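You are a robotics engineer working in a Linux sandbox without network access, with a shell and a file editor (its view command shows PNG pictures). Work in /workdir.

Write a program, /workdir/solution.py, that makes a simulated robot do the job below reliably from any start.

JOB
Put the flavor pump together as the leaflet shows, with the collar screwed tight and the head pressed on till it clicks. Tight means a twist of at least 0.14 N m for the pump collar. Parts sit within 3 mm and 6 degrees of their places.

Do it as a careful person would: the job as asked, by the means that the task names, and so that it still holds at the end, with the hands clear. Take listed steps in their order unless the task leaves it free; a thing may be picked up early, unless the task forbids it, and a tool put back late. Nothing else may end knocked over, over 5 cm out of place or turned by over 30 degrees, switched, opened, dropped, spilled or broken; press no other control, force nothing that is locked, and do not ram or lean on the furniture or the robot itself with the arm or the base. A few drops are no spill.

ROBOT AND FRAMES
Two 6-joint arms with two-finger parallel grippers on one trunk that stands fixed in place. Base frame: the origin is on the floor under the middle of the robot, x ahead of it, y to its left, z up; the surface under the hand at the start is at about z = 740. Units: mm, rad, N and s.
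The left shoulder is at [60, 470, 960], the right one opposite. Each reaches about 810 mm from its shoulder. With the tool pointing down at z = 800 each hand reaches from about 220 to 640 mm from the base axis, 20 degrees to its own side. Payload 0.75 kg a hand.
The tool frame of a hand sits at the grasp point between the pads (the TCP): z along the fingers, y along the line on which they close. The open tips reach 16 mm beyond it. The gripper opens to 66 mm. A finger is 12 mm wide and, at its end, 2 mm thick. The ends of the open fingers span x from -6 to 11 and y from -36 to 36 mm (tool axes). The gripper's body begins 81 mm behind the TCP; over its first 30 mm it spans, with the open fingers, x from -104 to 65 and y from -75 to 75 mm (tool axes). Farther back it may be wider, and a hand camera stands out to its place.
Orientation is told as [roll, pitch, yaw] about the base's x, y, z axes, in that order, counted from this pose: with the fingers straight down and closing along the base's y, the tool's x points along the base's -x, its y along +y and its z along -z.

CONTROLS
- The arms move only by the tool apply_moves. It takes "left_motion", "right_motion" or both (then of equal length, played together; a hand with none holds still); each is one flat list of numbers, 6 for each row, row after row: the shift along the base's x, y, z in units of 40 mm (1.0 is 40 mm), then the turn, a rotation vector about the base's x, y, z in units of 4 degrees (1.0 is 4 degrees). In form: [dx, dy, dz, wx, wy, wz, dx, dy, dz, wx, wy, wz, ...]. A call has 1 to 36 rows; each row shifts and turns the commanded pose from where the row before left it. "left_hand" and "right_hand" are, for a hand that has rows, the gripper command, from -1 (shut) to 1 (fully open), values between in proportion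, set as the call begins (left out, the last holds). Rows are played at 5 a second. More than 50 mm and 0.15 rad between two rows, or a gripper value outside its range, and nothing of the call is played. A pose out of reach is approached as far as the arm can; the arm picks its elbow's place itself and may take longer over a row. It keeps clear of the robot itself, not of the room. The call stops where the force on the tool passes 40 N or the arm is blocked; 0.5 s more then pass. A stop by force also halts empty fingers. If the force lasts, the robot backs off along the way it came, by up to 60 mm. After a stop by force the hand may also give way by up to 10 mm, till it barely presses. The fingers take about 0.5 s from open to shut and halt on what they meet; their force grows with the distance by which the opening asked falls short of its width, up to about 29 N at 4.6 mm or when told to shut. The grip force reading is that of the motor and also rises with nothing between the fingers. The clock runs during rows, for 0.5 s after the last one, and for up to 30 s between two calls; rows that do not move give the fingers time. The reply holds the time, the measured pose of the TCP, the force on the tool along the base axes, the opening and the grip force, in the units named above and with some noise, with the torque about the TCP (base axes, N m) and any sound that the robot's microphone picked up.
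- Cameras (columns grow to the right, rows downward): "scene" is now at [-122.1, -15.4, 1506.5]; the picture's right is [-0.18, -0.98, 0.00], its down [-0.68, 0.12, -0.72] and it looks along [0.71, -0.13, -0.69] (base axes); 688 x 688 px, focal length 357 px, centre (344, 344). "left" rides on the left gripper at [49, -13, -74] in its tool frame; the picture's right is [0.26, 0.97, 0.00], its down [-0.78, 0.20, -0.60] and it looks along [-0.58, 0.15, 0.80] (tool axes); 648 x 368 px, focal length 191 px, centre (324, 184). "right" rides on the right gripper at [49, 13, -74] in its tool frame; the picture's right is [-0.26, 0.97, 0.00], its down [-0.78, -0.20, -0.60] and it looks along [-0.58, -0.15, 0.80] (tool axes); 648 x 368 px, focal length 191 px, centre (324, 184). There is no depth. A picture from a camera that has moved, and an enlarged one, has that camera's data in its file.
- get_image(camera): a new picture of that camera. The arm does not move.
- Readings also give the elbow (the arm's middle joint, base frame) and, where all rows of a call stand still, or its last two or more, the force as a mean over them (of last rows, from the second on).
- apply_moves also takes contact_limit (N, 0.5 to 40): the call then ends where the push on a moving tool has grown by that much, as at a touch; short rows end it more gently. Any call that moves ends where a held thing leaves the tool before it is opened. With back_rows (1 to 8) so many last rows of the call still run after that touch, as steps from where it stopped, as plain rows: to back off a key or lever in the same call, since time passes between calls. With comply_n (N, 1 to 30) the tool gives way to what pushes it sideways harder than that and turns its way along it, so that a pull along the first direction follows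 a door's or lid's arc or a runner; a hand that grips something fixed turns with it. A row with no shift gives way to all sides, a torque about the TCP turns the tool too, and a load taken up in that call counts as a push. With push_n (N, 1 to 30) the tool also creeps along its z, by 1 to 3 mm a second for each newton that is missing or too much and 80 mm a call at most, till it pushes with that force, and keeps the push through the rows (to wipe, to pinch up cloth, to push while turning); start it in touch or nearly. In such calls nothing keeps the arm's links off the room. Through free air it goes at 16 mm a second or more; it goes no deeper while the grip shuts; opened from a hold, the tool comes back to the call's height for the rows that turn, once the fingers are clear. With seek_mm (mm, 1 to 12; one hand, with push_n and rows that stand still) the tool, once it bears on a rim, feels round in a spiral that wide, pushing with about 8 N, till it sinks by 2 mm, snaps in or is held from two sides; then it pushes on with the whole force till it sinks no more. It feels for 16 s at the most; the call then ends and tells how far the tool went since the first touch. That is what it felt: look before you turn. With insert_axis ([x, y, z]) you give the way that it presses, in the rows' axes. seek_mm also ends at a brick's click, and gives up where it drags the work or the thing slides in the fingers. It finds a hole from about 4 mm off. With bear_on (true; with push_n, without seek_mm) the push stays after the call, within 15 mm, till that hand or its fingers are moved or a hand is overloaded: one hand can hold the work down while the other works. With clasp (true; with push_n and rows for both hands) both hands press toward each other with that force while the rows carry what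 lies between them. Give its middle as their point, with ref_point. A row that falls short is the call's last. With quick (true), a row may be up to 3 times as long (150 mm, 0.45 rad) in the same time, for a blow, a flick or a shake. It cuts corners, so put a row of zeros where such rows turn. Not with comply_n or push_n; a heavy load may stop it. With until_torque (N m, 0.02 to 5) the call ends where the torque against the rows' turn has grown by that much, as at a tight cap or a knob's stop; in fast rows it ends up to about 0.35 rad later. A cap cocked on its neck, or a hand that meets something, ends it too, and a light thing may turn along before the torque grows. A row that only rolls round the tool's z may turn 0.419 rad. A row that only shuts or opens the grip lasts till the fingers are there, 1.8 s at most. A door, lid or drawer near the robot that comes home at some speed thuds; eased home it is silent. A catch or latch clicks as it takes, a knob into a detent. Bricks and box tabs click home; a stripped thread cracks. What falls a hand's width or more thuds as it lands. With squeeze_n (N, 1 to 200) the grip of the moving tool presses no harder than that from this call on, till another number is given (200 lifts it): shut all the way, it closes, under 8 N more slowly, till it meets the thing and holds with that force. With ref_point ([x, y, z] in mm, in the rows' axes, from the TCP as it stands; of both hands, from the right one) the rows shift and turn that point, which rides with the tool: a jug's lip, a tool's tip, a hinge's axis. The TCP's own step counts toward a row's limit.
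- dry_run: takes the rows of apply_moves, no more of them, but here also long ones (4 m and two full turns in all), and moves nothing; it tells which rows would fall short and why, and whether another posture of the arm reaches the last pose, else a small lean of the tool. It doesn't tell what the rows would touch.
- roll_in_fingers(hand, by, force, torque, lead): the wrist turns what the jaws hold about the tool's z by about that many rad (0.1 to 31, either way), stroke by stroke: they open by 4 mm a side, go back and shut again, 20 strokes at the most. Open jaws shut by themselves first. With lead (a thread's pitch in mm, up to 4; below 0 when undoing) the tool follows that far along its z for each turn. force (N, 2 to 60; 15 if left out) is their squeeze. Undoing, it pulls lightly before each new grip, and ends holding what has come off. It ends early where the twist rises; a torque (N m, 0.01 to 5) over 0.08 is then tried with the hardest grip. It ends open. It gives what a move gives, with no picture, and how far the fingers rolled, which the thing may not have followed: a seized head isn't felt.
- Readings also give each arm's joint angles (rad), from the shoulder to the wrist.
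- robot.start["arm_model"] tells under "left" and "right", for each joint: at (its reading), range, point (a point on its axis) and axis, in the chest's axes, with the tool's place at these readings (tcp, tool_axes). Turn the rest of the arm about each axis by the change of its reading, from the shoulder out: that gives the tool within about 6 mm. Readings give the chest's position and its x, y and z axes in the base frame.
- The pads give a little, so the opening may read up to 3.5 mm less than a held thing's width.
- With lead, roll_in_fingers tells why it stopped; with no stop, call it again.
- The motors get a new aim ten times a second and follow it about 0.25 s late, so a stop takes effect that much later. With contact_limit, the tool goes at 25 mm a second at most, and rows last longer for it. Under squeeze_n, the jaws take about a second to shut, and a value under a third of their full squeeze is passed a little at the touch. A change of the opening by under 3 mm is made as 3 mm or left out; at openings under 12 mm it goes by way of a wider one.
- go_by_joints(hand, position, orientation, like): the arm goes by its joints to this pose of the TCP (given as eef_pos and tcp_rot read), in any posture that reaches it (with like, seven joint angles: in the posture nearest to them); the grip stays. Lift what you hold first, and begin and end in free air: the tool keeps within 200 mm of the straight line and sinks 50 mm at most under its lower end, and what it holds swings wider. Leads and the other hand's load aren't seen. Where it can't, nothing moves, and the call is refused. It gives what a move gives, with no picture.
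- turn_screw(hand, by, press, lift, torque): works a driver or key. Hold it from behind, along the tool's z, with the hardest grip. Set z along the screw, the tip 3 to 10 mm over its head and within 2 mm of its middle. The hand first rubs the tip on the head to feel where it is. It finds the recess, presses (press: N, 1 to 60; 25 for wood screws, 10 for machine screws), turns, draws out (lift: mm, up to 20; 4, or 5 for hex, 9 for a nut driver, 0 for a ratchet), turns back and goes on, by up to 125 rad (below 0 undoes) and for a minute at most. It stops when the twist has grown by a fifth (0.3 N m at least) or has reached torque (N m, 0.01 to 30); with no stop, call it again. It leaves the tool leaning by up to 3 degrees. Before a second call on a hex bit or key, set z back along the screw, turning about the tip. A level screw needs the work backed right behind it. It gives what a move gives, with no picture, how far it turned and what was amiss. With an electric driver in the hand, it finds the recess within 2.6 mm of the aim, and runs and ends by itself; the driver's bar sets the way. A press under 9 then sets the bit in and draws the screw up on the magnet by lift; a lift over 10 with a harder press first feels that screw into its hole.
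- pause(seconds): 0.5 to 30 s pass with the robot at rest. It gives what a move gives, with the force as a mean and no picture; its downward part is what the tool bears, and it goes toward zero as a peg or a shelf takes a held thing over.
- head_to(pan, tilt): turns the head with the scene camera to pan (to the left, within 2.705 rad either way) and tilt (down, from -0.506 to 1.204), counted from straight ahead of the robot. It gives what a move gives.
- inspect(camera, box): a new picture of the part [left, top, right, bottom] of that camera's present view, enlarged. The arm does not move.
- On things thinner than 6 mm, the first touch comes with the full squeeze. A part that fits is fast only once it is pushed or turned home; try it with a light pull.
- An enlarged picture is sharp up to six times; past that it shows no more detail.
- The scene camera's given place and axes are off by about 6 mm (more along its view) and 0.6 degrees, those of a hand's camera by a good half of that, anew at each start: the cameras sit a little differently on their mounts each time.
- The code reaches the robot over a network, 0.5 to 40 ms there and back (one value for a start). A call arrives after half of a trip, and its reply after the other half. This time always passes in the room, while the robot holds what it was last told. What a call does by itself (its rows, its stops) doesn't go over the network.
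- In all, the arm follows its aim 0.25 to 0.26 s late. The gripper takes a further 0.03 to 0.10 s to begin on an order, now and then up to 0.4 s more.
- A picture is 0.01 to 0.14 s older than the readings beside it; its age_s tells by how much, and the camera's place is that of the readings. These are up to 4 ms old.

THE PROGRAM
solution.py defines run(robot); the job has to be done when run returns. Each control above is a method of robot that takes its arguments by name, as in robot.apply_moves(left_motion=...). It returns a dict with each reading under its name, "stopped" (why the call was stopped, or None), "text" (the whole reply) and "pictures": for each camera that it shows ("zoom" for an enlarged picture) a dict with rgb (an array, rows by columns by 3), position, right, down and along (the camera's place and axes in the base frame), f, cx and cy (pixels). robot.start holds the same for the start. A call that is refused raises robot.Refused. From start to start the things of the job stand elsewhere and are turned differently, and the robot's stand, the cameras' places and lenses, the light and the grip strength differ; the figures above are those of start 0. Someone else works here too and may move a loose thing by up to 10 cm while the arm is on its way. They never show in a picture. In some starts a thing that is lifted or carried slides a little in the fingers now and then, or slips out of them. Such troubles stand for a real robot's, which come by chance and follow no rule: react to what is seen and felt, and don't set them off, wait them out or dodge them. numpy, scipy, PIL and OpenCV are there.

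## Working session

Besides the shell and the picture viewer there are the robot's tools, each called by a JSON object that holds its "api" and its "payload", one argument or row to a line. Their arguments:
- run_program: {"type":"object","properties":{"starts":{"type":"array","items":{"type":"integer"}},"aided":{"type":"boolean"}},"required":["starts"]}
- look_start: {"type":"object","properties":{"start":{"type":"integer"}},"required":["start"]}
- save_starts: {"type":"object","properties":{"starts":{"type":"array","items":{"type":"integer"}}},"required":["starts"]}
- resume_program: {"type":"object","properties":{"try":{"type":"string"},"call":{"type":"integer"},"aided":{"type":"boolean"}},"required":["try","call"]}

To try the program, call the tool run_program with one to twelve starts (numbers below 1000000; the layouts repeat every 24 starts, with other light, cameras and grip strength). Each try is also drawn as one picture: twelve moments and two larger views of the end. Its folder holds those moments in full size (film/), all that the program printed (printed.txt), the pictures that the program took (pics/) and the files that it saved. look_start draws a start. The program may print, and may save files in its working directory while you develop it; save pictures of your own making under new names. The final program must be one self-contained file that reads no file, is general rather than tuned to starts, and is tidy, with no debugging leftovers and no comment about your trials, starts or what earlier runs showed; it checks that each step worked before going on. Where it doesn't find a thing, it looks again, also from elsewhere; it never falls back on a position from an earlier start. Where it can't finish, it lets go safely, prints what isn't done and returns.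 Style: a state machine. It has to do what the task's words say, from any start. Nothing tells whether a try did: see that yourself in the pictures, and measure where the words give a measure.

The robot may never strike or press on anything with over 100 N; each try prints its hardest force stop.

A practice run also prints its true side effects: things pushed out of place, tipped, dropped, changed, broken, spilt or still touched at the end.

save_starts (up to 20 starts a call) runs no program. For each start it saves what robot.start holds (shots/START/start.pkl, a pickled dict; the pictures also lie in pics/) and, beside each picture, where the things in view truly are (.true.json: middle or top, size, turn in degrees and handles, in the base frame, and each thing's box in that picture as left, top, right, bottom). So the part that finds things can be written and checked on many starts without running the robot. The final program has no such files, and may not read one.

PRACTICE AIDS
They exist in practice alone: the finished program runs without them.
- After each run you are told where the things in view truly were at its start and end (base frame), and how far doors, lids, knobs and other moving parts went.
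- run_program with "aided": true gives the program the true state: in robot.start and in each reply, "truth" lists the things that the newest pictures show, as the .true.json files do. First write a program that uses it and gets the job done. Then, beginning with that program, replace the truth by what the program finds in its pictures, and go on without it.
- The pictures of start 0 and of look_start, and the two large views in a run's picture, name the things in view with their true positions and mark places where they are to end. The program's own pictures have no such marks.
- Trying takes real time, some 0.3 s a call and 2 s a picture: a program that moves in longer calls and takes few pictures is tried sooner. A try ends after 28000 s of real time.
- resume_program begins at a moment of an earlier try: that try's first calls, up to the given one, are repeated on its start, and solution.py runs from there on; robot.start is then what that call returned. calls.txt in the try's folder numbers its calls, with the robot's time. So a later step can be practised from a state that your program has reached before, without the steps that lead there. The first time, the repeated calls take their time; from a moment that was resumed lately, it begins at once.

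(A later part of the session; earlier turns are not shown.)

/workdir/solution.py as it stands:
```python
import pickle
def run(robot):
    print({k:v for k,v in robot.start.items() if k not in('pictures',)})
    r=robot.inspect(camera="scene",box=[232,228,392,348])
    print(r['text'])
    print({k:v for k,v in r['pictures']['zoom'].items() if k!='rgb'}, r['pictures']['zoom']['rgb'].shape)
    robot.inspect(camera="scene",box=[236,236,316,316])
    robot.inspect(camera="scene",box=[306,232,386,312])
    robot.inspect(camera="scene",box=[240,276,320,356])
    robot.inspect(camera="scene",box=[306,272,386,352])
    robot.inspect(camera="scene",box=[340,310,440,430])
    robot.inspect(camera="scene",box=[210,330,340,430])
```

```bash
cd /workdir; cat > /tmp/a.py <<'EOF'
import json,pickle,glob,numpy as np
from PIL import Image
ims=[]
for s in range(14):
    d={}
    for c in ['scene','left','right']:
        for t in json.load(open(f'shots/{s}/pics/000_{c}.true.json'))['things']:
            d[t['name']]=t
    st=pickle.load(open(f'shots/{s}/start.pkl','rb'))
    print('start',s,st['left_eef_pos'],st['right_eef_pos'],st['head pan, tilt'],st['chest position'],st['pictures']['scene']['position'],st['pictures']['scene']['f'],st['pictures']['left']['f'],st['pictures']['right']['f'])
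    for k in sorted(d):
        t=d[k]
        print('   ',k,t['centre'],t['size'],t['yaw'],t['foot_top_z'])
    ims.append(Image.fromarray(st['pictures']['scene']['rgb']))
W=Image.new('RGB',(688*3,400*4))
for i,im in enumerate(ims[:12]):
    W.paste(im.crop((0,150,688,550)),(688*(i%3),400*(i//3)))
W.save('/tmp/all.png')
EOF
python3 /tmp/a.py
```

```text
start 0 [396.3, 128.7, 959.0] [348.2, -230.3, 1082.0] [-0.18, 0.768] [0.2, -0.1, 959.9] [-122.1  -15.4 1506.5] 356.9 190.7 190.7
    crank grip [543.0, 460.0, 760.0] [26.0, 26.0, 41.0] -90.0 [740.0, 781.0]
    dose ring [406.0, -75.0, 747.0] [22.0, 22.0, 14.0] -78.0 [740.0, 754.0]
    dosing cup [458.0, 155.0, 766.0] [47.0, 46.0, 52.0] -104.0 [740.0, 792.0]
    drying block [598.0, -279.0, 757.0] [190.0, 60.0, 34.0] -62.0 [740.0, 774.0]
    hub cap [468.0, 445.0, 748.0] [19.0, 19.0, 17.0] -90.0 [740.0, 757.0]
    pump barrel [565.0, -218.0, 801.0] [35.0, 35.0, 110.0] -62.0 [746.0, 856.0]
    pump collar [537.0, 179.0, 757.0] [45.0, 45.0, 34.0] -117.0 [740.0, 774.0]
    pump head [383.0, -293.0, 754.0] [34.0, 99.0, 28.0] -10.0 [740.0, 768.0]
    pump plunger [610.0, -302.0, 800.0] [18.0, 18.0, 74.0] -62.0 [763.0, 837.0]
    pump stand [537.0, 1.0, 755.0] [110.0, 170.0, 30.0] -89.0 [740.0, 770.0]
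    return spring [589.0, -262.0, 781.0] [18.0, 18.0, 38.0] -62.0 [762.0, 800.0]
    square pump jar [621.0, 121.0, 792.0] [56.0, 56.0, 105.0] -82.0 [740.0, 845.0]
    wing nut [463.0, 515.0, 750.0] [36.0, 16.0, 20.0] -20.0 [740.0, 759.0]
start 1 [337.1, 103.5, 999.0] [350.7, -226.1, 1040.4] [-0.183, 0.932] [0.0, 0.2, 960.1] [-131.1  -14.1 1493. ] 347.3 190.7 190.7
    dose ring [347.0, -132.0, 747.0] [22.0, 22.0, 14.0] -117.0 [740.0, 754.0]
    dosing cup [490.0, 106.0, 766.0] [47.0, 46.0, 52.0] -90.0 [740.0, 792.0]
    drying block [608.0, -261.0, 757.0] [190.0, 60.0, 34.0] -59.0 [740.0, 774.0]
    hub cap [468.0, 445.0, 748.0] [19.0, 19.0, 17.0] -90.0 [740.0, 757.0]
    pump barrel [572.0, -201.0, 801.0] [35.0, 35.0, 110.0] -59.0 [746.0, 856.0]
    pump collar [547.0, 199.0, 757.0] [45.0, 45.0, 34.0] -126.0 [740.0, 774.0]
    pump head [419.0, -275.0, 754.0] [34.0, 99.0, 28.0] 6.0 [740.0, 768.0]
    pump plunger [621.0, -282.0, 800.0] [18.0, 18.0, 74.0] -59.0 [763.0, 837.0]
    pump stand [500.0, -46.0, 755.0] [110.0, 170.0, 30.0] -112.0 [740.0, 770.0]
    return spring [598.0, -244.0, 781.0] [18.0, 18.0, 38.0] -59.0 [762.0, 800.0]
    square pump jar [580.0, 109.0, 792.0] [56.0, 56.0, 105.0] -79.0 [740.0, 845.0]
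start 2 [340.8, 90.4, 1029.8] [306.4, -175.2, 1061.1] [-0.291, 0.878] [-0.1, -0.0, 960.1] [-129.9  -23.2 1497.2] 333.0 190.7 190.7
    dose ring [366.0, -107.0, 747.0] [22.0, 22.0, 14.0] -75.0 [740.0, 754.0]
    dosing cup [393.0, 70.0, 766.0] [47.0, 46.0, 52.0] -63.0 [740.0, 792.0]
    drying block [604.0, -271.0, 757.0] [190.0, 60.0, 34.0] -93.0 [740.0, 774.0]
    pump barrel [608.0, -201.0, 801.0] [35.0, 35.0, 110.0] -93.0 [746.0, 856.0]
    pump collar [471.0, 123.0, 757.0] [45.0, 45.0, 34.0] -104.0 [740.0, 774.0]
    pump head [482.0, -353.0, 754.0] [34.0, 99.0, 28.0] -4.0 [740.0, 768.0]
    pump plunger [602.0, -296.0, 800.0] [18.0, 18.0, 74.0] -93.0 [763.0, 837.0]
    pump stand [526.0, -78.0, 755.0] [110.0, 170.0, 30.0] -77.0 [740.0, 770.0]
    return spring [605.0, -251.0, 781.0] [18.0, 18.0, 38.0] -93.0 [762.0, 800.0]
    square pump jar [647.0, 117.0, 792.0] [56.0, 56.0, 105.0] -85.0 [740.0, 845.0]
start 3 [347.1, 56.8, 978.6] [412.6, -276.6, 1006.2] [-0.047, 0.777] [-0.1, 0.1, 960.1] [-121.1   -4.  1505.7] 259.1 190.7 190.7
    dose ring [493.0, -231.0, 747.0] [22.0, 22.0, 14.0] -59.0 [740.0, 754.0]
    dosing cup [469.0, 156.0, 766.0] [47.0, 46.0, 52.0] -65.0 [740.0, 792.0]
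    drying block [601.0, -266.0, 757.0] [190.0, 60.0, 34.0] -103.0 [740.0, 774.0]
    flavor pump leaflet [798.0, -130.0, 873.0] [420.0, 193.0, 265.0] -93.0 [740.0, 1005.0]
    pump barrel [617.0, -198.0, 801.0] [35.0, 35.0, 110.0] -103.0 [746.0, 856.0]
    pump collar [562.0, 195.0, 757.0] [45.0, 45.0, 34.0] -80.0 [740.0, 774.0]
    pump head [365.0, -222.0, 754.0] [34.0, 99.0, 28.0] -17.0 [740.0, 768.0]
    pump plunger [596.0, -291.0, 800.0] [18.0, 18.0, 74.0] -103.0 [763.0, 837.0]
    pump stand [530.0, -44.0, 755.0] [110.0, 170.0, 30.0] -124.0 [740.0, 770.0]
    return spring [606.0, -247.0, 781.0] [18.0, 18.0, 38.0] -103.0 [762.0, 800.0]
    square pump jar [638.0, 116.0, 792.0] [56.0, 56.0, 105.0] -91.0 [740.0, 845.0]
start 4 [277.6, 78.1, 1062.9] [378.8, -285.3, 992.9] [-0.169, 0.654] [-0.1, -0.1, 959.9] [-117.   -15.4 1516.6] 274.7 190.7 190.7
    dose ring [565.0, -157.0, 747.0] [22.0, 22.0, 14.0] -115.0 [740.0, 754.0]
    dosing cup [434.0, 162.0, 766.0] [47.0, 46.0, 52.0] -111.0 [740.0, 792.0]
    drying block [595.0, -303.0, 757.0] [190.0, 60.0, 34.0] -109.0 [740.0, 774.0]
    pump barrel [618.0, -237.0, 801.0] [35.0, 35.0, 110.0] -109.0 [746.0, 856.0]
    pump collar [495.0, 251.0, 757.0] [45.0, 45.0, 34.0] -74.0 [740.0, 774.0]
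    pump head [352.0, -268.0, 754.0] [34.0, 99.0, 28.0] -5.0 [740.0, 768.0]
    pump plunger [586.0, -326.0, 800.0] [18.0, 18.0, 74.0] -109.0 [763.0, 837.0]
    pump stand [505.0, -16.0, 755.0] [110.0, 170.0, 30.0] -60.0 [740.0, 770.0]
    return spring [601.0, -284.0, 781.0] [18.0, 18.0, 38.0] -109.0 [762.0, 800.0]
    square pump jar [624.0, 132.0, 792.0] [56.0, 56.0, 105.0] -64.0 [740.0, 845.0]
start 5 [334.9, 111.6, 995.1] [389.0, -278.3, 1003.5] [-0.12, 1.023] [0.1, 0.2, 959.9] [-136.2   -8.5 1486.2] 266.5 190.7 190.7
    dose ring [463.0, -180.0, 747.0] [22.0, 22.0, 14.0] -127.0 [740.0, 754.0]
    dosing cup [476.0, 189.0, 766.0] [47.0, 46.0, 52.0] -64.0 [740.0, 792.0]
    drying block [581.0, -265.0, 757.0] [190.0, 60.0, 34.0] -106.0 [740.0, 774.0]
    hub cap [468.0, 445.0, 748.0] [19.0, 19.0, 17.0] -90.0 [740.0, 757.0]
    pump barrel [601.0, -198.0, 801.0] [35.0, 35.0, 110.0] -106.0 [746.0, 856.0]
    pump collar [508.0, 266.0, 757.0] [45.0, 45.0, 34.0] -116.0 [740.0, 774.0]
    pump head [455.0, -277.0, 754.0] [34.0, 99.0, 28.0] -33.0 [740.0, 768.0]
    pump plunger [574.0, -289.0, 800.0] [18.0, 18.0, 74.0] -106.0 [763.0, 837.0]
    pump stand [522.0, -63.0, 755.0] [110.0, 170.0, 30.0] -65.0 [740.0, 770.0]
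    return spring [587.0, -246.0, 781.0] [18.0, 18.0, 38.0] -106.0 [762.0, 800.0]
    square pump jar [561.0, 102.0, 792.0] [56.0, 56.0, 105.0] -85.0 [740.0, 845.0]
    valve ball [561.0, -332.0, 776.0] [12.0, 12.0, 12.0] -106.0 [770.0, 782.0]
start 6 [341.7, 87.5, 1039.7] [377.9, -262.2, 1070.5] [-0.141, 0.759] [-0.2, -0.1, 960.1] [-121.1  -12.2 1507.1] 345.7 190.7 190.7
    dose ring [402.0, -190.0, 747.0] [22.0, 22.0, 14.0] -87.0 [740.0, 754.0]
    dosing cup [360.0, 42.0, 766.0] [47.0, 46.0, 52.0] -77.0 [740.0, 792.0]
    drying block [567.0, -294.0, 757.0] [190.0, 60.0, 34.0] -94.0 [740.0, 774.0]
    pump barrel [572.0, -224.0, 801.0] [35.0, 35.0, 110.0] -94.0 [746.0, 856.0]
    pump collar [542.0, 237.0, 757.0] [45.0, 45.0, 34.0] -124.0 [740.0, 774.0]
    pump head [429.0, -300.0, 754.0] [34.0, 99.0, 28.0] -29.0 [740.0, 768.0]
    pump plunger [565.0, -319.0, 800.0] [18.0, 18.0, 74.0] -94.0 [763.0, 837.0]
    pump stand [502.0, -62.0, 755.0] [110.0, 170.0, 30.0] -75.0 [740.0, 770.0]
    return spring [568.0, -274.0, 781.0] [18.0, 18.0, 38.0] -94.0 [762.0, 800.0]
    square pump jar [580.0, 80.0, 792.0] [56.0, 56.0, 105.0] -77.0 [740.0, 845.0]
    valve ball [562.0, -364.0, 776.0] [12.0, 12.0, 12.0] -94.0 [770.0, 782.0]
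start 7 [283.9, 50.6, 1042.4] [373.2, -251.2, 1055.3] [-0.295, 0.716] [-0.1, -0.1, 960.1] [-122.1  -25.9 1511. ] 312.2 190.7 190.7
    dose ring [458.0, -163.0, 747.0] [22.0, 22.0, 14.0] -130.0 [740.0, 754.0]
    dosing cup [386.0, 80.0, 766.0] [47.0, 46.0, 52.0] -83.0 [740.0, 792.0]
    drying block [589.0, -295.0, 757.0] [190.0, 60.0, 34.0] -71.0 [740.0, 774.0]
    pump barrel [566.0, -229.0, 801.0] [35.0, 35.0, 110.0] -71.0 [746.0, 856.0]
    pump collar [474.0, 91.0, 757.0] [45.0, 45.0, 34.0] -90.0 [740.0, 774.0]
    pump head [365.0, -308.0, 754.0] [34.0, 99.0, 28.0] -22.0 [740.0, 768.0]
    pump plunger [597.0, -319.0, 800.0] [18.0, 18.0, 74.0] -71.0 [763.0, 837.0]
    pump stand [496.0, -33.0, 755.0] [110.0, 170.0, 30.0] -96.0 [740.0, 770.0]
    return spring [582.0, -276.0, 781.0] [18.0, 18.0, 38.0] -71.0 [762.0, 800.0]
    square pump jar [563.0, 93.0, 792.0] [56.0, 56.0, 105.0] -94.0 [740.0, 845.0]
start 8 [340.6, 89.8, 1025.1] [366.3, -199.7, 1037.3] [-0.024, 0.799] [-0.0, -0.0, 960.0] [-122.2   -2.1 1503.8] 319.7 190.7 190.7
    dose ring [374.0, -106.0, 747.0] [22.0, 22.0, 14.0] -90.0 [740.0, 754.0]
    dosing cup [518.0, 143.0, 766.0] [47.0, 46.0, 52.0] -108.0 [740.0, 792.0]
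    drying block [596.0, -289.0, 757.0] [190.0, 60.0, 34.0] -68.0 [740.0, 774.0]
    pump barrel [570.0, -224.0, 801.0] [35.0, 35.0, 110.0] -68.0 [746.0, 856.0]
    pump collar [547.0, 243.0, 757.0] [45.0, 45.0, 34.0] -75.0 [740.0, 774.0]
    pump head [372.0, -303.0, 754.0] [34.0, 99.0, 28.0] 10.0 [740.0, 768.0]
    pump plunger [606.0, -312.0, 800.0] [18.0, 18.0, 74.0] -68.0 [763.0, 837.0]
    pump stand [516.0, -19.0, 755.0] [110.0, 170.0, 30.0] -119.0 [740.0, 770.0]
    return spring [589.0, -270.0, 781.0] [18.0, 18.0, 38.0] -68.0 [762.0, 800.0]
    square pump jar [643.0, 123.0, 792.0] [56.0, 56.0, 105.0] -62.0 [740.0, 845.0]
start 9 [348.6, 47.0, 958.0] [399.3, -304.5, 997.5] [-0.312, 0.967] [-0.0, 0.1, 960.2] [-135.7  -23.1 1490.3] 341.0 190.7 190.7
    dose ring [468.0, -157.0, 747.0] [22.0, 22.0, 14.0] -127.0 [740.0, 754.0]
    dosing cup [381.0, 34.0, 766.0] [47.0, 46.0, 52.0] -68.0 [740.0, 792.0]
    drying block [573.0, -269.0, 757.0] [190.0, 60.0, 34.0] -81.0 [740.0, 774.0]
    pump barrel [563.0, -200.0, 801.0] [35.0, 35.0, 110.0] -81.0 [746.0, 856.0]
    pump collar [573.0, 93.0, 757.0] [45.0, 45.0, 34.0] -125.0 [740.0, 774.0]
    pump head [491.0, -357.0, 754.0] [34.0, 99.0, 28.0] 5.0 [740.0, 768.0]
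    pump plunger [577.0, -294.0, 800.0] [18.0, 18.0, 74.0] -81.0 [763.0, 837.0]
    pump stand [569.0, -60.0, 755.0] [110.0, 170.0, 30.0] -82.0 [740.0, 770.0]
    return spring [570.0, -249.0, 781.0] [18.0, 18.0, 38.0] -81.0 [762.0, 800.0]
    square pump jar [477.0, 62.0, 792.0] [56.0, 56.0, 105.0] -99.0 [740.0, 845.0]
    valve ball [584.0, -338.0, 776.0] [12.0, 12.0, 12.0] -81.0 [770.0, 782.0]
start 10 [343.5, 78.8, 1041.3] [260.4, -125.4, 1080.3] [-0.105, 0.738] [-0.0, -0.1, 960.0] [-119.7   -9.1 1509. ] 301.1 190.7 190.7
    dose ring [523.0, -166.0, 747.0] [22.0, 22.0, 14.0] -71.0 [740.0, 754.0]
    dosing cup [445.0, 143.0, 766.0] [47.0, 46.0, 52.0] -93.0 [740.0, 792.0]
    pump barrel [673.0, -198.0, 801.0] [35.0, 35.0, 110.0] -118.0 [746.0, 856.0]
    pump collar [503.0, 236.0, 757.0] [45.0, 45.0, 34.0] -114.0 [740.0, 774.0]
    pump head [358.0, -240.0, 754.0] [34.0, 99.0, 28.0] -40.0 [740.0, 768.0]
    pump plunger [629.0, -282.0, 800.0] [18.0, 18.0, 74.0] -118.0 [763.0, 837.0]
    pump stand [477.0, -46.0, 755.0] [110.0, 170.0, 30.0] -91.0 [740.0, 770.0]
    return spring [649.0, -242.0, 781.0] [18.0, 18.0, 38.0] -118.0 [762.0, 800.0]
    square pump jar [641.0, 66.0, 792.0] [56.0, 56.0, 105.0] -74.0 [740.0, 845.0]
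start 11 [335.8, 109.0, 1046.3] [312.8, -164.1, 1057.2] [-0.232, 0.766] [0.1, -0.2, 960.0] [-122.9  -19.9 1506.6] 312.2 190.7 190.7
    dose ring [397.0, -82.0, 747.0] [22.0, 22.0, 14.0] -123.0 [740.0, 754.0]
    dosing cup [482.0, 180.0, 766.0] [47.0, 46.0, 52.0] -68.0 [740.0, 792.0]
    drying block [604.0, -257.0, 757.0] [190.0, 60.0, 34.0] -59.0 [740.0, 774.0]
    pump barrel [568.0, -197.0, 801.0] [35.0, 35.0, 110.0] -59.0 [746.0, 856.0]
    pump collar [661.0, 208.0, 757.0] [45.0, 45.0, 34.0] -76.0 [740.0, 774.0]
    pump head [424.0, -331.0, 754.0] [34.0, 99.0, 28.0] -15.0 [740.0, 768.0]
    pump plunger [617.0, -279.0, 800.0] [18.0, 18.0, 74.0] -59.0 [763.0, 837.0]
    pump stand [563.0, -48.0, 755.0] [110.0, 170.0, 30.0] -66.0 [740.0, 770.0]
    return spring [594.0, -240.0, 781.0] [18.0, 18.0, 38.0] -59.0 [762.0, 800.0]
    square pump jar [669.0, 111.0, 792.0] [56.0, 56.0, 105.0] -50.0 [740.0, 845.0]
start 12 [341.0, 88.5, 1007.4] [441.0, -362.1, 993.5] [-0.134, 0.815] [0.0, -0.0, 960.0] [-123.9  -11.2 1502.4] 294.3 190.7 190.7
    dose ring [554.0, -212.0, 747.0] [22.0, 22.0, 14.0] -82.0 [740.0, 754.0]
    dosing cup [452.0, 121.0, 766.0] [47.0, 46.0, 52.0] -121.0 [740.0, 792.0]
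    drying block [634.0, -295.0, 757.0] [190.0, 60.0, 34.0] -82.0 [740.0, 774.0]
    pump barrel [624.0, -226.0, 801.0] [35.0, 35.0, 110.0] -82.0 [746.0, 856.0]
    pump collar [539.0, 216.0, 757.0] [45.0, 45.0, 34.0] -69.0 [740.0, 774.0]
    pump head [398.0, -260.0, 754.0] [34.0, 99.0, 28.0] 17.0 [740.0, 768.0]
    pump plunger [638.0, -320.0, 800.0] [18.0, 18.0, 74.0] -82.0 [763.0, 837.0]
    pump stand [483.0, -82.0, 755.0] [110.0, 170.0, 30.0] -94.0 [740.0, 770.0]
    return spring [631.0, -275.0, 781.0] [18.0, 18.0, 38.0] -82.0 [762.0, 800.0]
    square pump jar [576.0, 109.0, 792.0] [56.0, 56.0, 105.0] -97.0 [740.0, 845.0]
start 13 [347.5, 59.5, 1019.6] [375.9, -299.7, 1033.0] [-0.103, 0.723] [0.2, 0.1, 959.8] [-119.    -9.  1510.4] 317.2 190.7 190.7
    dose ring [485.0, -196.0, 747.0] [22.0, 22.0, 14.0] -120.0 [740.0, 754.0]
    dosing cup [540.0, 123.0, 766.0] [47.0, 46.0, 52.0] -102.0 [740.0, 792.0]
    drying block [576.0, -300.0, 757.0] [190.0, 60.0, 34.0] -98.0 [740.0, 774.0]
    pump barrel [586.0, -230.0, 801.0] [35.0, 35.0, 110.0] -98.0 [746.0, 856.0]
    pump collar [543.0, 253.0, 757.0] [45.0, 45.0, 34.0] -121.0 [740.0, 774.0]
    pump head [464.0, -288.0, 754.0] [34.0, 99.0, 28.0] -20.0 [740.0, 768.0]
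    pump plunger [572.0, -324.0, 800.0] [18.0, 18.0, 74.0] -98.0 [763.0, 837.0]
    pump stand [498.0, -54.0, 755.0] [110.0, 170.0, 30.0] -96.0 [740.0, 770.0]
    return spring [579.0, -280.0, 781.0] [18.0, 18.0, 38.0] -98.0 [762.0, 800.0]
    square pump jar [621.0, 117.0, 792.0] [56.0, 56.0, 105.0] -62.0 [740.0, 845.0]
```

View /tmp/all.png

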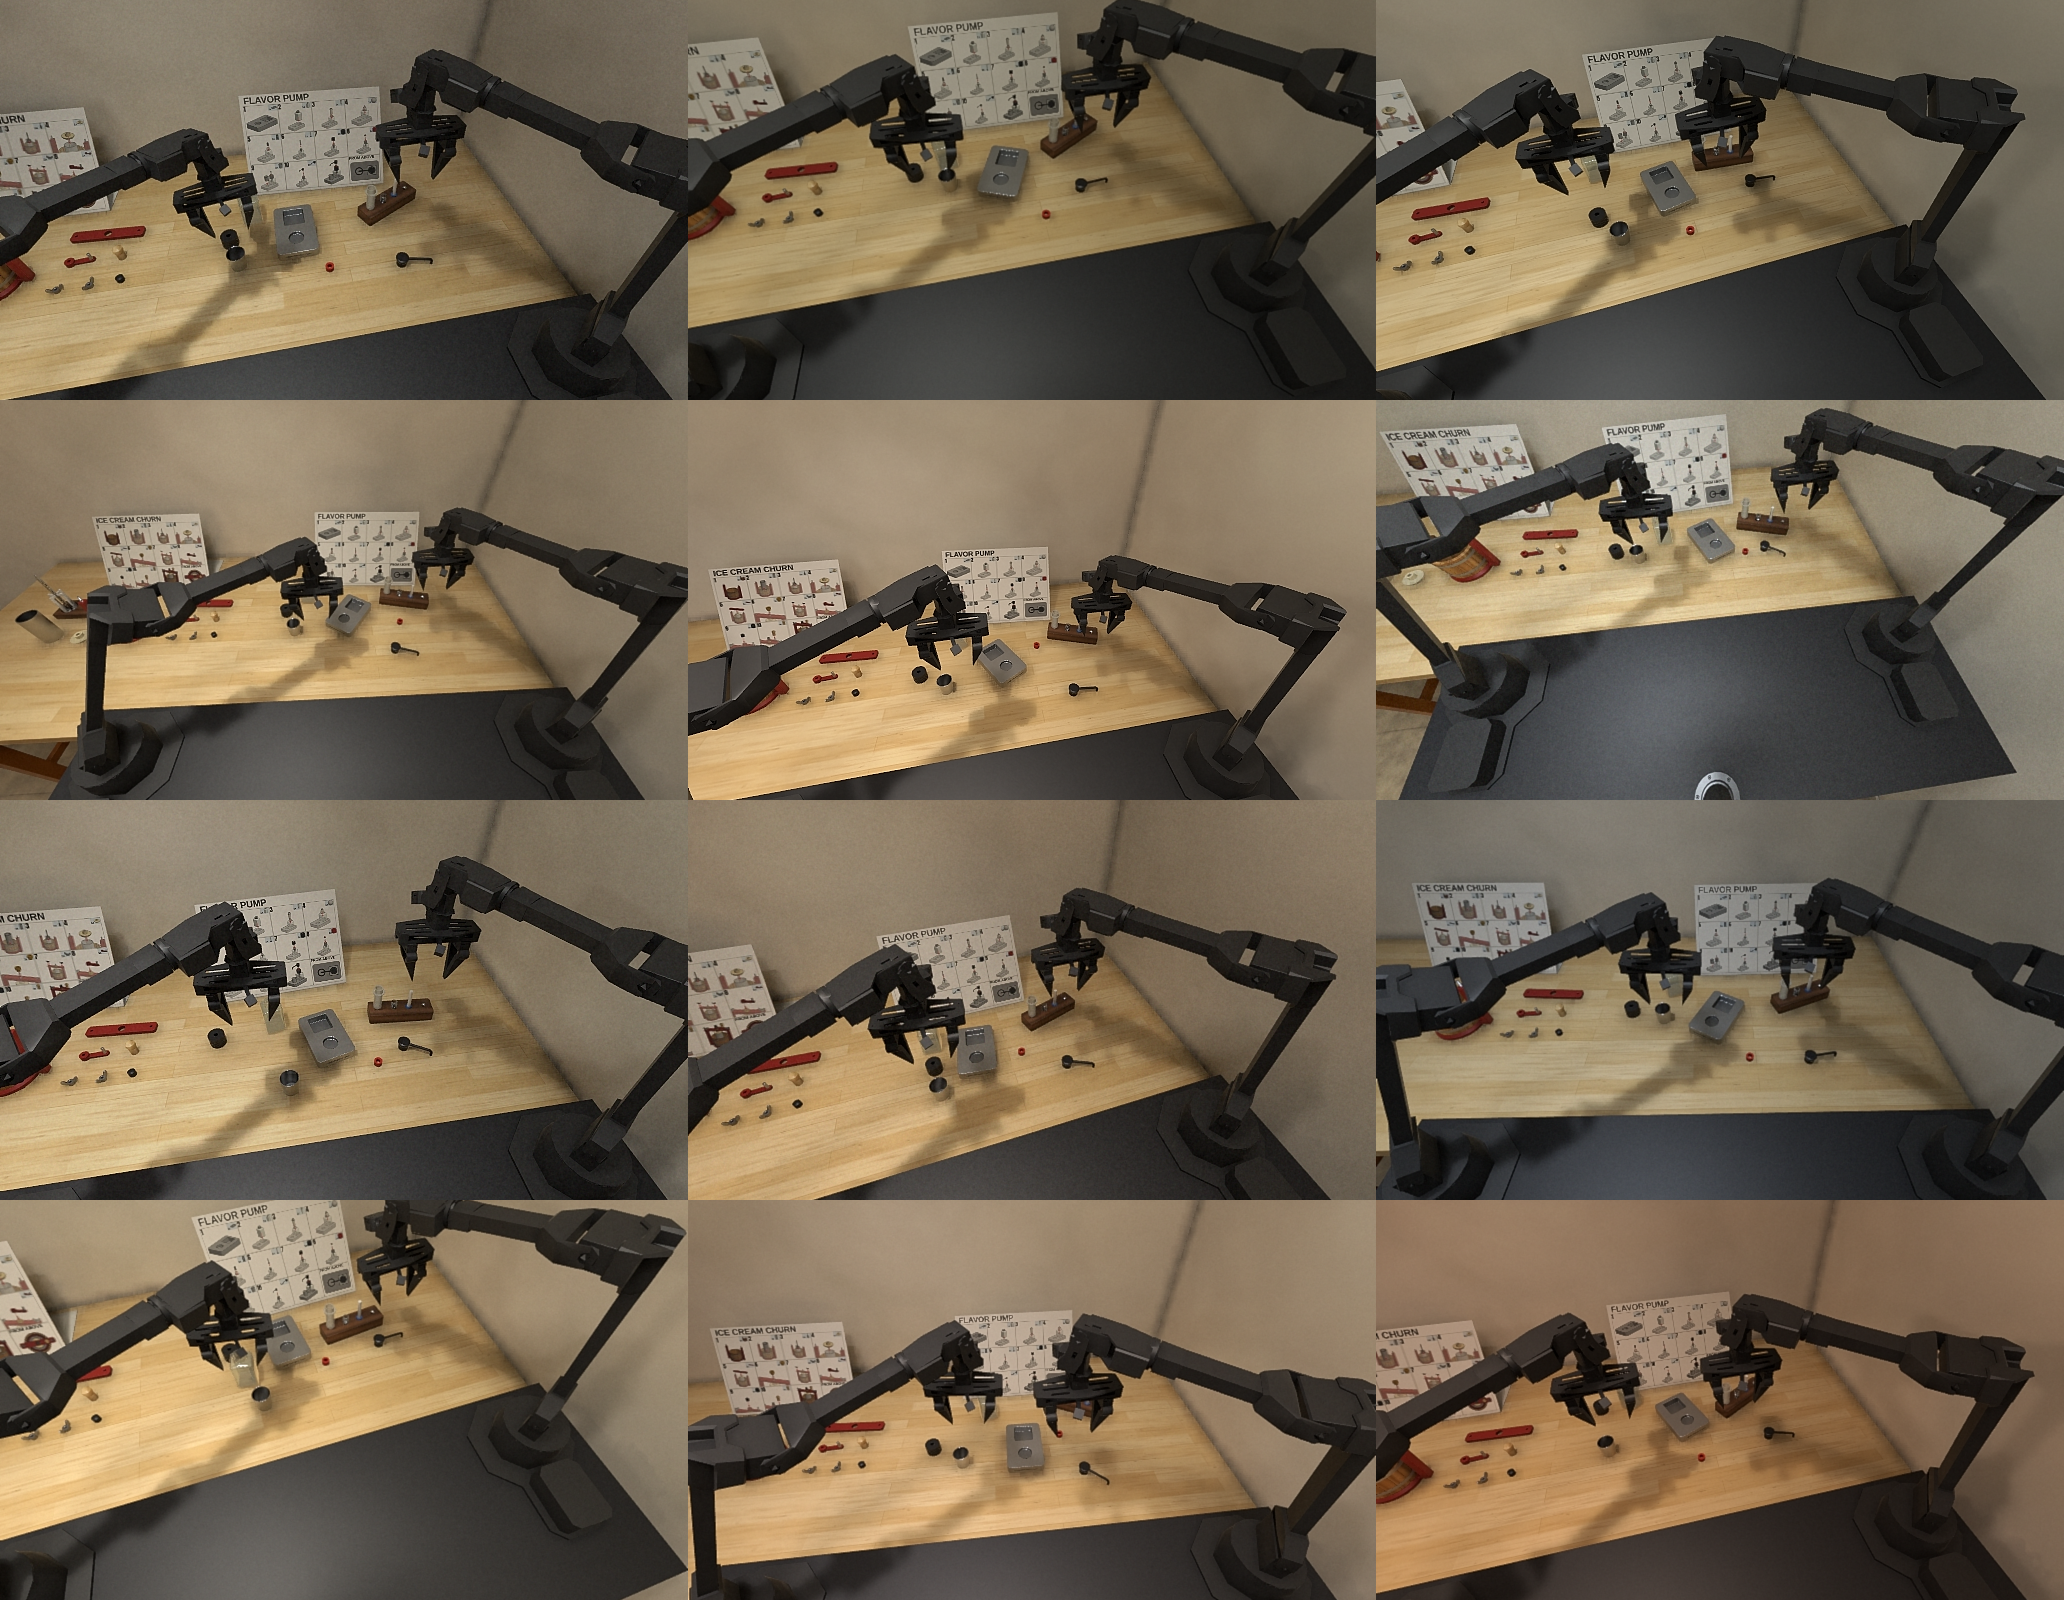

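```bash
cd /workdir; mkdir -p dev; cat > dev/mini.py <<'EOF'
import numpy as np, pickle, os, time
from scipy.spatial.transform import Rotation as Rot
np.set_printoptions(precision=2,suppress=True,linewidth=160)
R0=np.diag([-1.,1,-1])
def rot_of(r,h): return Rot.from_euler('xyz',r[h+'_tcp_rot']).as_matrix()@R0
def tool(yaw,tilt,roll=0):
    return Rot.from_euler('ZY',[yaw,-tilt],degrees=True).as_matrix()@R0@Rot.from_euler('z',roll,degrees=True).as_matrix()
class Arm:
    def __init__(s,robot,h):
        s.robot=robot;s.h=h;s.r=robot.start
        s.p=np.array(s.r[h+'_eef_pos']);s.R=rot_of(s.r,h)
    def go(s,p,R=None,step=20,astep=5,hold=2,verbose=True,**kw):
        p=np.array(p,float);R=s.R if R is None else R
        d=p-s.p;w=Rot.from_matrix(R@s.R.T).as_rotvec(degrees=True)
        n=int(max(1,np.ceil(np.linalg.norm(d)/step),np.ceil(np.linalg.norm(w)/astep)))
        rows=[list(d/40/n)+list(w/4/n)]*n+[[0]*6]*hold
        while rows:
            s.r=s.robot.apply_moves(**{s.h+'_motion':[float(x) for r in rows[:36] for x in r]},**kw)
            rows=rows[36:]
        s.p=p;s.R=R
        if verbose:s.show()
        return s.r
    def show(s):
        r=s.r;h=s.h
        print(h,'t',r['clock'],'cmd',s.p,'err',np.array(r[h+'_eef_pos'])-s.p,'rerr',Rot.from_matrix(rot_of(r,h)@s.R.T).as_rotvec(degrees=True),'F',r[h+'_wrist_force'],'q',r[h+'_joint angles'],'gap',r[h+'_finger_gap'],r['stopped'],list(r.get('pictures',{})))
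def proj(c,p):
    d=np.array(p)-c['position'];z=d@c['along']
    return np.array([c['cx']+c['f']*(d@c['right'])/z,c['cy']+c['f']*(d@c['down'])/z])
def zoom(robot,cam,c,p,half):
    u=proj(c,p)
    return robot.inspect(camera=cam,box=[int(u[0]-half),int(u[1]-half),int(u[0]+half),int(u[1]+half)])
EOF
cat dev/mini.py > solution.py; cat >> solution.py <<'EOF'
def run(robot):
    print(os.getcwd(),os.listdir('.'),os.path.exists('/workdir/dev'))
    L=Arm(robot,'left');R=Arm(robot,'right')
    sc=robot.start['pictures']['scene']
    r=R.go(R.p); print(r['text'])
    R.go(R.p)
    for i in range(5): R.go(R.p+[1,0,0])
    for i in range(5): R.go(R.p+[-1,0,0])
    for i in range(4): R.go(R.p+[0,0,2])
    for i in range(4): R.go(R.p+[0,0,-2])
    L.go([330,250,1000])
    R.go([380,-100,950],tool(90,0))
    zoom(robot,'scene',sc,[380,-100,1050],75)
    R.go([380,-100,950],tool(0,0))
    zoom(robot,'scene',sc,[380,-100,1050],75)
    R.go([480,-60,900],tool(45,45))
    zoom(robot,'scene',sc,[430,-110,950],75)
    robot.get_image(camera='right')
    R.go([577,1,900],tool(42,45))
    robot.get_image(camera='right')
    robot.get_image(camera='scene')
    robot.get_image(camera='left')
EOF
```

```text
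(no output)
```

{"api": "run_program", "payload": {
  "starts": [0],
  "aided": true
}}

```text
start 0: the program ran to its end; ended at 40 s after 32 calls; force stops 0; side effects: none; picture: runs/004_start0/film.png
truly, at the start (base frame, mm): pump stand middle [537.0, 1.0, 755.0], turned -89.0 degrees; square pump jar middle [621.0, 121.0, 792.0], turned -82.0 degrees; pump barrel middle [565.0, -218.0, 801.0], turned -62.0 degrees; return spring middle [589.0, -262.0, 781.0], turned -62.0 degrees; pump plunger middle [610.0, -302.0, 800.0], turned -62.0 degrees; dose ring middle [406.0, -75.0, 747.0], turned -78.0 degrees; dosing cup middle [458.0, 155.0, 766.0], turned -104.0 degrees; pump collar middle [537.0, 179.0, 757.0], turned -117.0 degrees; pump head middle [383.0, -293.0, 754.0], turned -10.0 degrees; hub cap middle [468.0, 445.0, 748.0], turned -90.0 degrees; drying block middle [598.0, -279.0, 757.0], turned -62.0 degrees; crank grip middle [543.0, 460.0, 760.0], turned -90.0 degrees; wing nut middle [463.0, 515.0, 750.0], turned -20.0 degrees
truly, at the end (base frame, mm): pump stand middle [537.0, 1.0, 755.0], turned -89.0 degrees; square pump jar middle [621.0, 121.0, 792.0], turned -82.0 degrees; pump barrel middle [565.0, -218.0, 801.0], turned -62.0 degrees; return spring middle [589.0, -262.0, 781.0], turned -62.0 degrees; pump plunger middle [610.0, -302.0, 800.0], turned -62.0 degrees; dose ring middle [406.0, -75.0, 747.0], turned -78.0 degrees; dosing cup middle [458.0, 155.0, 766.0], turned -104.0 degrees; pump collar middle [537.0, 179.0, 757.0], turned -117.0 degrees; pump head middle [383.0, -293.0, 754.0], turned -10.0 degrees; flavor pump leaflet middle [804.0, -91.0, 873.0], turned -92.0 degrees; drying block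 middle [598.0, -279.0, 757.0], turned -62.0 degrees; hub cap middle [468.0, 445.0, 748.0], turned -90.0 degrees; crank grip middle [543.0, 460.0, 760.0], turned -90.0 degrees; wing nut middle [463.0, 515.0, 750.0], turned -20.0 degrees; wing nut middle [463.0, 590.0, 750.0], turned -70.0 degrees
 -0.8  0.9] rerr [ 0.11  0.   -0.  ] F [-0.9, -1.5, -1.3] q [0.688, 0.068, 0.0, 1.41, 0.002, 1.676, 0.684] gap 66.0 None []
right t 13.5 cmd [ 348.2 -230.3 1082. ] err [ 1.9 -0.3  0.9] rerr [ 0.11  0.   -0.  ] F [1.4, 0.3, 1.3] q [0.689, 0.068, 0.0, 1.41, 0.002, 1.676, 0.686] gap 66.0 None []
right t 14.6 cmd [ 348.2 -230.3 1084. ] err [ 1.3  0.1 -1.2] rerr [0. 0. 0.] F [0.7, -0.4, 0.4] q [0.691, 0.068, 0.0, 1.41, 0.002, 1.676, 0.688] gap 66.0 None []
right t 15.7 cmd [ 348.2 -230.3 1086. ] err [ 0.3 -0.7 -3.1] rerr [-0.17  0.34 -0.06] F [-1.1, -0.6, -1.8] q [0.691, 0.068, 0.0, 1.41, 0.002, 1.682, 0.688] gap 66.0 None []
right t 16.8 cmd [ 348.2 -230.3 1088. ] err [ 0.2 -0.8 -2.4] rerr [-0.17  0.34 -0.06] F [-1.0, -1.4, -2.5] q [0.691, 0.068, 0.0, 1.401, 0.002, 1.691, 0.688] gap 66.0 None []
right t 17.9 cmd [ 348.2 -230.3 1090. ] err [ 0.  -0.7 -2.6] rerr [-0.17  0.34 -0.06] F [-1.3, -1.2, -2.4] q [0.691, 0.068, 0.0, 1.396, 0.002, 1.696, 0.688] gap 66.0 None []
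right t 19.1 cmd [ 348.2 -230.3 1088. ] err [ 0.  -0.7 -0.5] rerr [-0.17  0.23 -0.06] F [-0.2, -0.1, -0.3] q [0.691, 0.068, 0.0, 1.396, 0.002, 1.696, 0.688] gap 66.0 None []
right t 20.2 cmd [ 348.2 -230.3 1086. ] err [ 0.8 -0.2  0.3] rerr [-0.11  0.11 -0.06] F [1.6, 0.9, 1.0] q [0.691, 0.068, 0.0, 1.4, 0.002, 1.689, 0.688] gap 66.0 None []
right t 21.3 cmd [ 348.2 -230.3 1084. ] err [ 0.6 -0.3  0.1] rerr [-0.11  0.11 -0.06] F [1.8, 1.6, 2.3] q [0.691, 0.068, 0.0, 1.407, 0.002, 1.684, 0.688] gap 66.0 None []
right t 22.4 cmd [ 348.2 -230.3 1082. ] err [ 0.8 -0.4  0.4] rerr [-0.11  0.11 -0.06] F [2.2, 1.2, 2.1] q [0.691, 0.068, 0.0, 1.412, 0.0, 1.677, 0.688] gap 66.0 None []
left t 24.9 cmd [ 330.  250. 1000.] err [ 2.3 -1.6  0.6] rerr [-0.23  0.   -0.05] F [2.6, -2.0, 0.7] q [0.681, 0.002, 0.0, 1.77, 0.005, 1.384, 0.675] gap 66.0 None []
right t 29.5 cmd [ 380. -100.  950.] err [-2.9 -4.8  0.5] rerr [-0.11  1.38 -0.28] F [-3.4, -2.6, -0.7] q [0.848, 0.478, 0.0, 1.255, 0.017, 1.424, -0.721] gap 66.0 None []
right t 34.0 cmd [ 380. -100.  950.] err [-0.3 -3.4 -2.3] rerr [-0.52  0.23 -0.11] F [-0.1, -0.3, 0.3] q [0.855, 0.483, 0.0, 1.255, -0.002, 1.412, 0.857] gap 66.0 None []
right t 37.5 cmd [480. -60. 900.] err [-1.  -2.4  1.5] rerr [0.38 0.25 0.54] F [1.1, 0.6, 1.7] q [0.763, 0.468, 0.0, 1.66, 0.122, 0.23, -0.136] gap 66.0 None []
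right t 39.7 cmd [577.   1. 900.] err [-2.2 -2.6 -6.1] rerr [-0.14  0.52  0.7 ] F [-4.6, -4.3, -0.6] q [0.737, 0.857, 0.0, 0.965, 0.017, 0.545, -0.021] gap 66.0 None []
```

```bash
cd /workdir; head -c 3500 runs/004_start0/printed.txt; ls runs/004_start0/pics; cat > dev/mont.py <<'EOF'
import sys,glob,os
from PIL import Image,ImageDraw
def mont(files,cols,w,out='/tmp/m.png',gamma=None):
    ims=[Image.open(f).convert('RGB') for f in files]
    ims=[im.resize((w,int(im.height*w/im.width)),Image.LANCZOS) for im in ims]
    if gamma: ims=[im.point(lambda v:255*(v/255)**gamma) for im in ims]
    rows=[ims[i:i+cols] for i in range(0,len(ims),cols)]
    H=sum(max(i.height for i in r) for r in rows)
    W=Image.new('RGB',(cols*w,H));y=0;k=0
    for r in rows:
        for j,im in enumerate(r):
            W.paste(im,(j*w,y));ImageDraw.Draw(W).text((j*w+3,y+3),os.path.basename(files[k]),fill=(255,255,0));k+=1
        y+=max(i.height for i in r)
    W.save(out)
if __name__=='__main__':
    g=float(os.environ['G']) if 'G' in os.environ else None
    mont(sys.argv[3:],int(sys.argv[1]),int(sys.argv[2]),os.environ.get('O','/tmp/m.png'),g)
EOF
G=0.6 python3 dev/mont.py 3 560 $(ls runs/004_start0/pics/*.png | tail -n +4)
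```

```text
/workdir/runs/004_start0 ['.link', 'solution.py', 'printed.txt', 'pics'] True
right t 1.1 cmd [ 348.2 -230.3 1082. ] err [-0.2  0.   0. ] rerr [0. 0. 0.] F [0.4, 0.1, -0.2] q [0.693, 0.065, 0.0, 1.419, 0.002, 1.672, 0.689] gap 66.0 None []
clock: 1.1
left_eef_pos: [396.1, 128.4, 959.0]
left_tcp_rot: [0.009, 0.012, -0.003]
left_wrist_force: [0.9, -1.1, 1.5]
left_mean force: [0.6, -0.69, 0.9]
left_torque: [0.09, 0.02, 0.01]
left_finger_gap: 66.0
left_grasp_force: 0.1
left_joint angles: [0.792, 0.456, 0.0, 1.264, 0.003, 1.436, 0.789]
left_elbow: [189.9, 338.0, 1202.9]
right_eef_pos: [348.0, -230.3, 1082.0]
right_tcp_rot: [-0.009, 0.01, 0.004]
right_wrist_force: [0.4, 0.1, -0.2]
right_mean force: [-0.03, 0.29, 0.68]
right_torque: [-0.02, 0.01, 0.0]
right_finger_gap: 66.0
right_grasp_force: 0.1
right_joint angles: [0.693, 0.065, 0.0, 1.419, 0.002, 1.672, 0.689]
right_elbow: [121.1, -420.1, 1255.9]
right joints allow a turn about the tool's z of: [2.269, -3.665]
chest position: [0.2, -0.1, 959.9]
chest axes: [[1.0, 0.0, 0.0], [0.0, 1.0, 0.0], [0.0, 0.0, 1.0]]
head pan, tilt: [-0.18, 0.768]
right t 2.3 cmd [ 348.2 -230.3 1082. ] err [-0.2  0.   0. ] rerr [0. 0. 0.] F [0.1, -0.2, 0.4] q [0.693, 0.065, 0.0, 1.419, 0.002, 1.672, 0.689] gap 66.0 None []
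right t 3.4 cmd [ 349.2 -230.3 1082. ] err [-1.2  0.   0. ] rerr [0. 0. 0.] F [-0.6, 0.1, -0.6] q [0.693, 0.065, 0.0, 1.419, 0.002, 1.672, 0.689] gap 66.0 None []
right t 4.5 cmd [ 350.2 -230.3 1082. ] err [-1.1 -0.8  0. ] rerr [ 0.11  0.   -0.  ] F [-0.1, -1.6, -1.5] q [0.691, 0.065, 0.0, 1.419, 0.002, 1.672, 0.686] gap 66.0 None []
right t 5.6 cmd [ 351.2 -230.3 1082. ] err [-1.  -1.6  0.3] rerr [ 0.11 -0.06 -0.  ] F [-2.7, -1.0, -0.8] q [0.688, 0.065, 0.0, 1.417, 0.002, 1.672, 0.682] gap 66.0 None []
right t 6.8 cmd [ 352.2 -230.3 1082. ] err [-1.8 -1.7  0.5] rerr [ 0.11 -0.06 -0.  ] F [-2.1, -1.5, -1.4] q [0.686, 0.065, 0.0, 1.415, 0.002, 1.672, 0.682] gap 66.0 None []
right t 7.9 cmd [ 353.2 -230.3 1082. ] err [-1.3 -1.8  0.8] rerr [ 0.23 -0.06 -0.12] F [-3.4, -2.1, -1.8] q [0.682, 0.068, 0.0, 1.412, 0.002, 1.672, 0.681] gap 66.0 None []
right t 9.0 cmd [ 352.2 -230.3 1082. ] err [-0.6 -2.   0.9] rerr [ 0.11  0.   -0.12] F [-2.6, -2.7, -2.0] q [0.682, 0.068, 0.0, 1.412, 0.002, 1.674, 0.681] gap 66.0 None []
right t 10.1 cmd [ 351.2 -230.3 1082. ] err [ 0.2 -1.6  0.9] rerr [ 0.11  0.   -0.12] F [0.3, -0.3, 0.5] q [0.684, 0.068, 0.0, 1.412, 0.002, 1.674, 0.681] gap 66.0 None []
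right t 11.2 cmd [ 350.2 -230.3 1082. ] err [ 0.8 -1.2  0.8] rerr [ 0.11  0.   -0.12] F [-1.2, 0.0, -0.4] q [0.686, 0.068, 0.0, 1.41, 0.002, 1.676, 0.682] gap 66.0 None []
right t 12.3 cmd [ 349.2 -230.3 1082. ] err [ 1.5 -0.8  0.9] rerr [ 0.11  0.   -0.  ] F [-0.9, -1.5, -1.3] q [0.688, 0.068, 0.0, 1.41, 0.002, 1.676, 0.684] gap 66.0 None []
right t 13.5 cmd [ 348.2 -230.3 1082. ] err [ 1.9 -0.3  0.9] rerr [ 0.11  0.   -0.  ] F [1.4, 0.3, 1.3] q [0.689, 0.068, 0.0, 1.41, 0.002, 1.676, 0.686] gap 66.0 None []
right t 14.6 cmd [ 348.2 -230.3 1084. ] err [ 1.3  0.1 -1.2] rerr [0. 0. 0.] F [0.7, -0.4, 0.4] q [0.691, 0.068, 0.0, 1.41, 0.002, 1.676, 0.688] gap 66.0 None []
right t 15.7 cmd [ 348.2 -230.3 1086. ] err [ 0.3 -0.7 -3.1] rerr [-0.17  0.34 -0.06] F [-1.1, -0.6, -1.8] q [0.691, 0.068, 0.0, 1.41, 0.002, 1.682, 0.688] gap 66.0 None []
right t 16.8 cmd [ 348.2 -230.3 1088. ] err [ 0.2 -0.8 -2.4] rerr [-0.17  0.34 -0.06] F [-1.0, -1.4, -2.5] q [0.691, 0.068, 0.0, 1.401, 0.002, 1.691, 0.688] gap 66.0 None []
right t 17.9 000_left.json
000_left.png
000_right.json
000_right.png
000_scene.json
000_scene.png
028_zoom.json
028_zoom.png
030_zoom.json
030_zoom.png
033_zoom.json
033_zoom.png
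034_right.json
034_right.png
036_right.json
036_right.png
037_scene.json
037_scene.png
038_left.json
038_left.png
```

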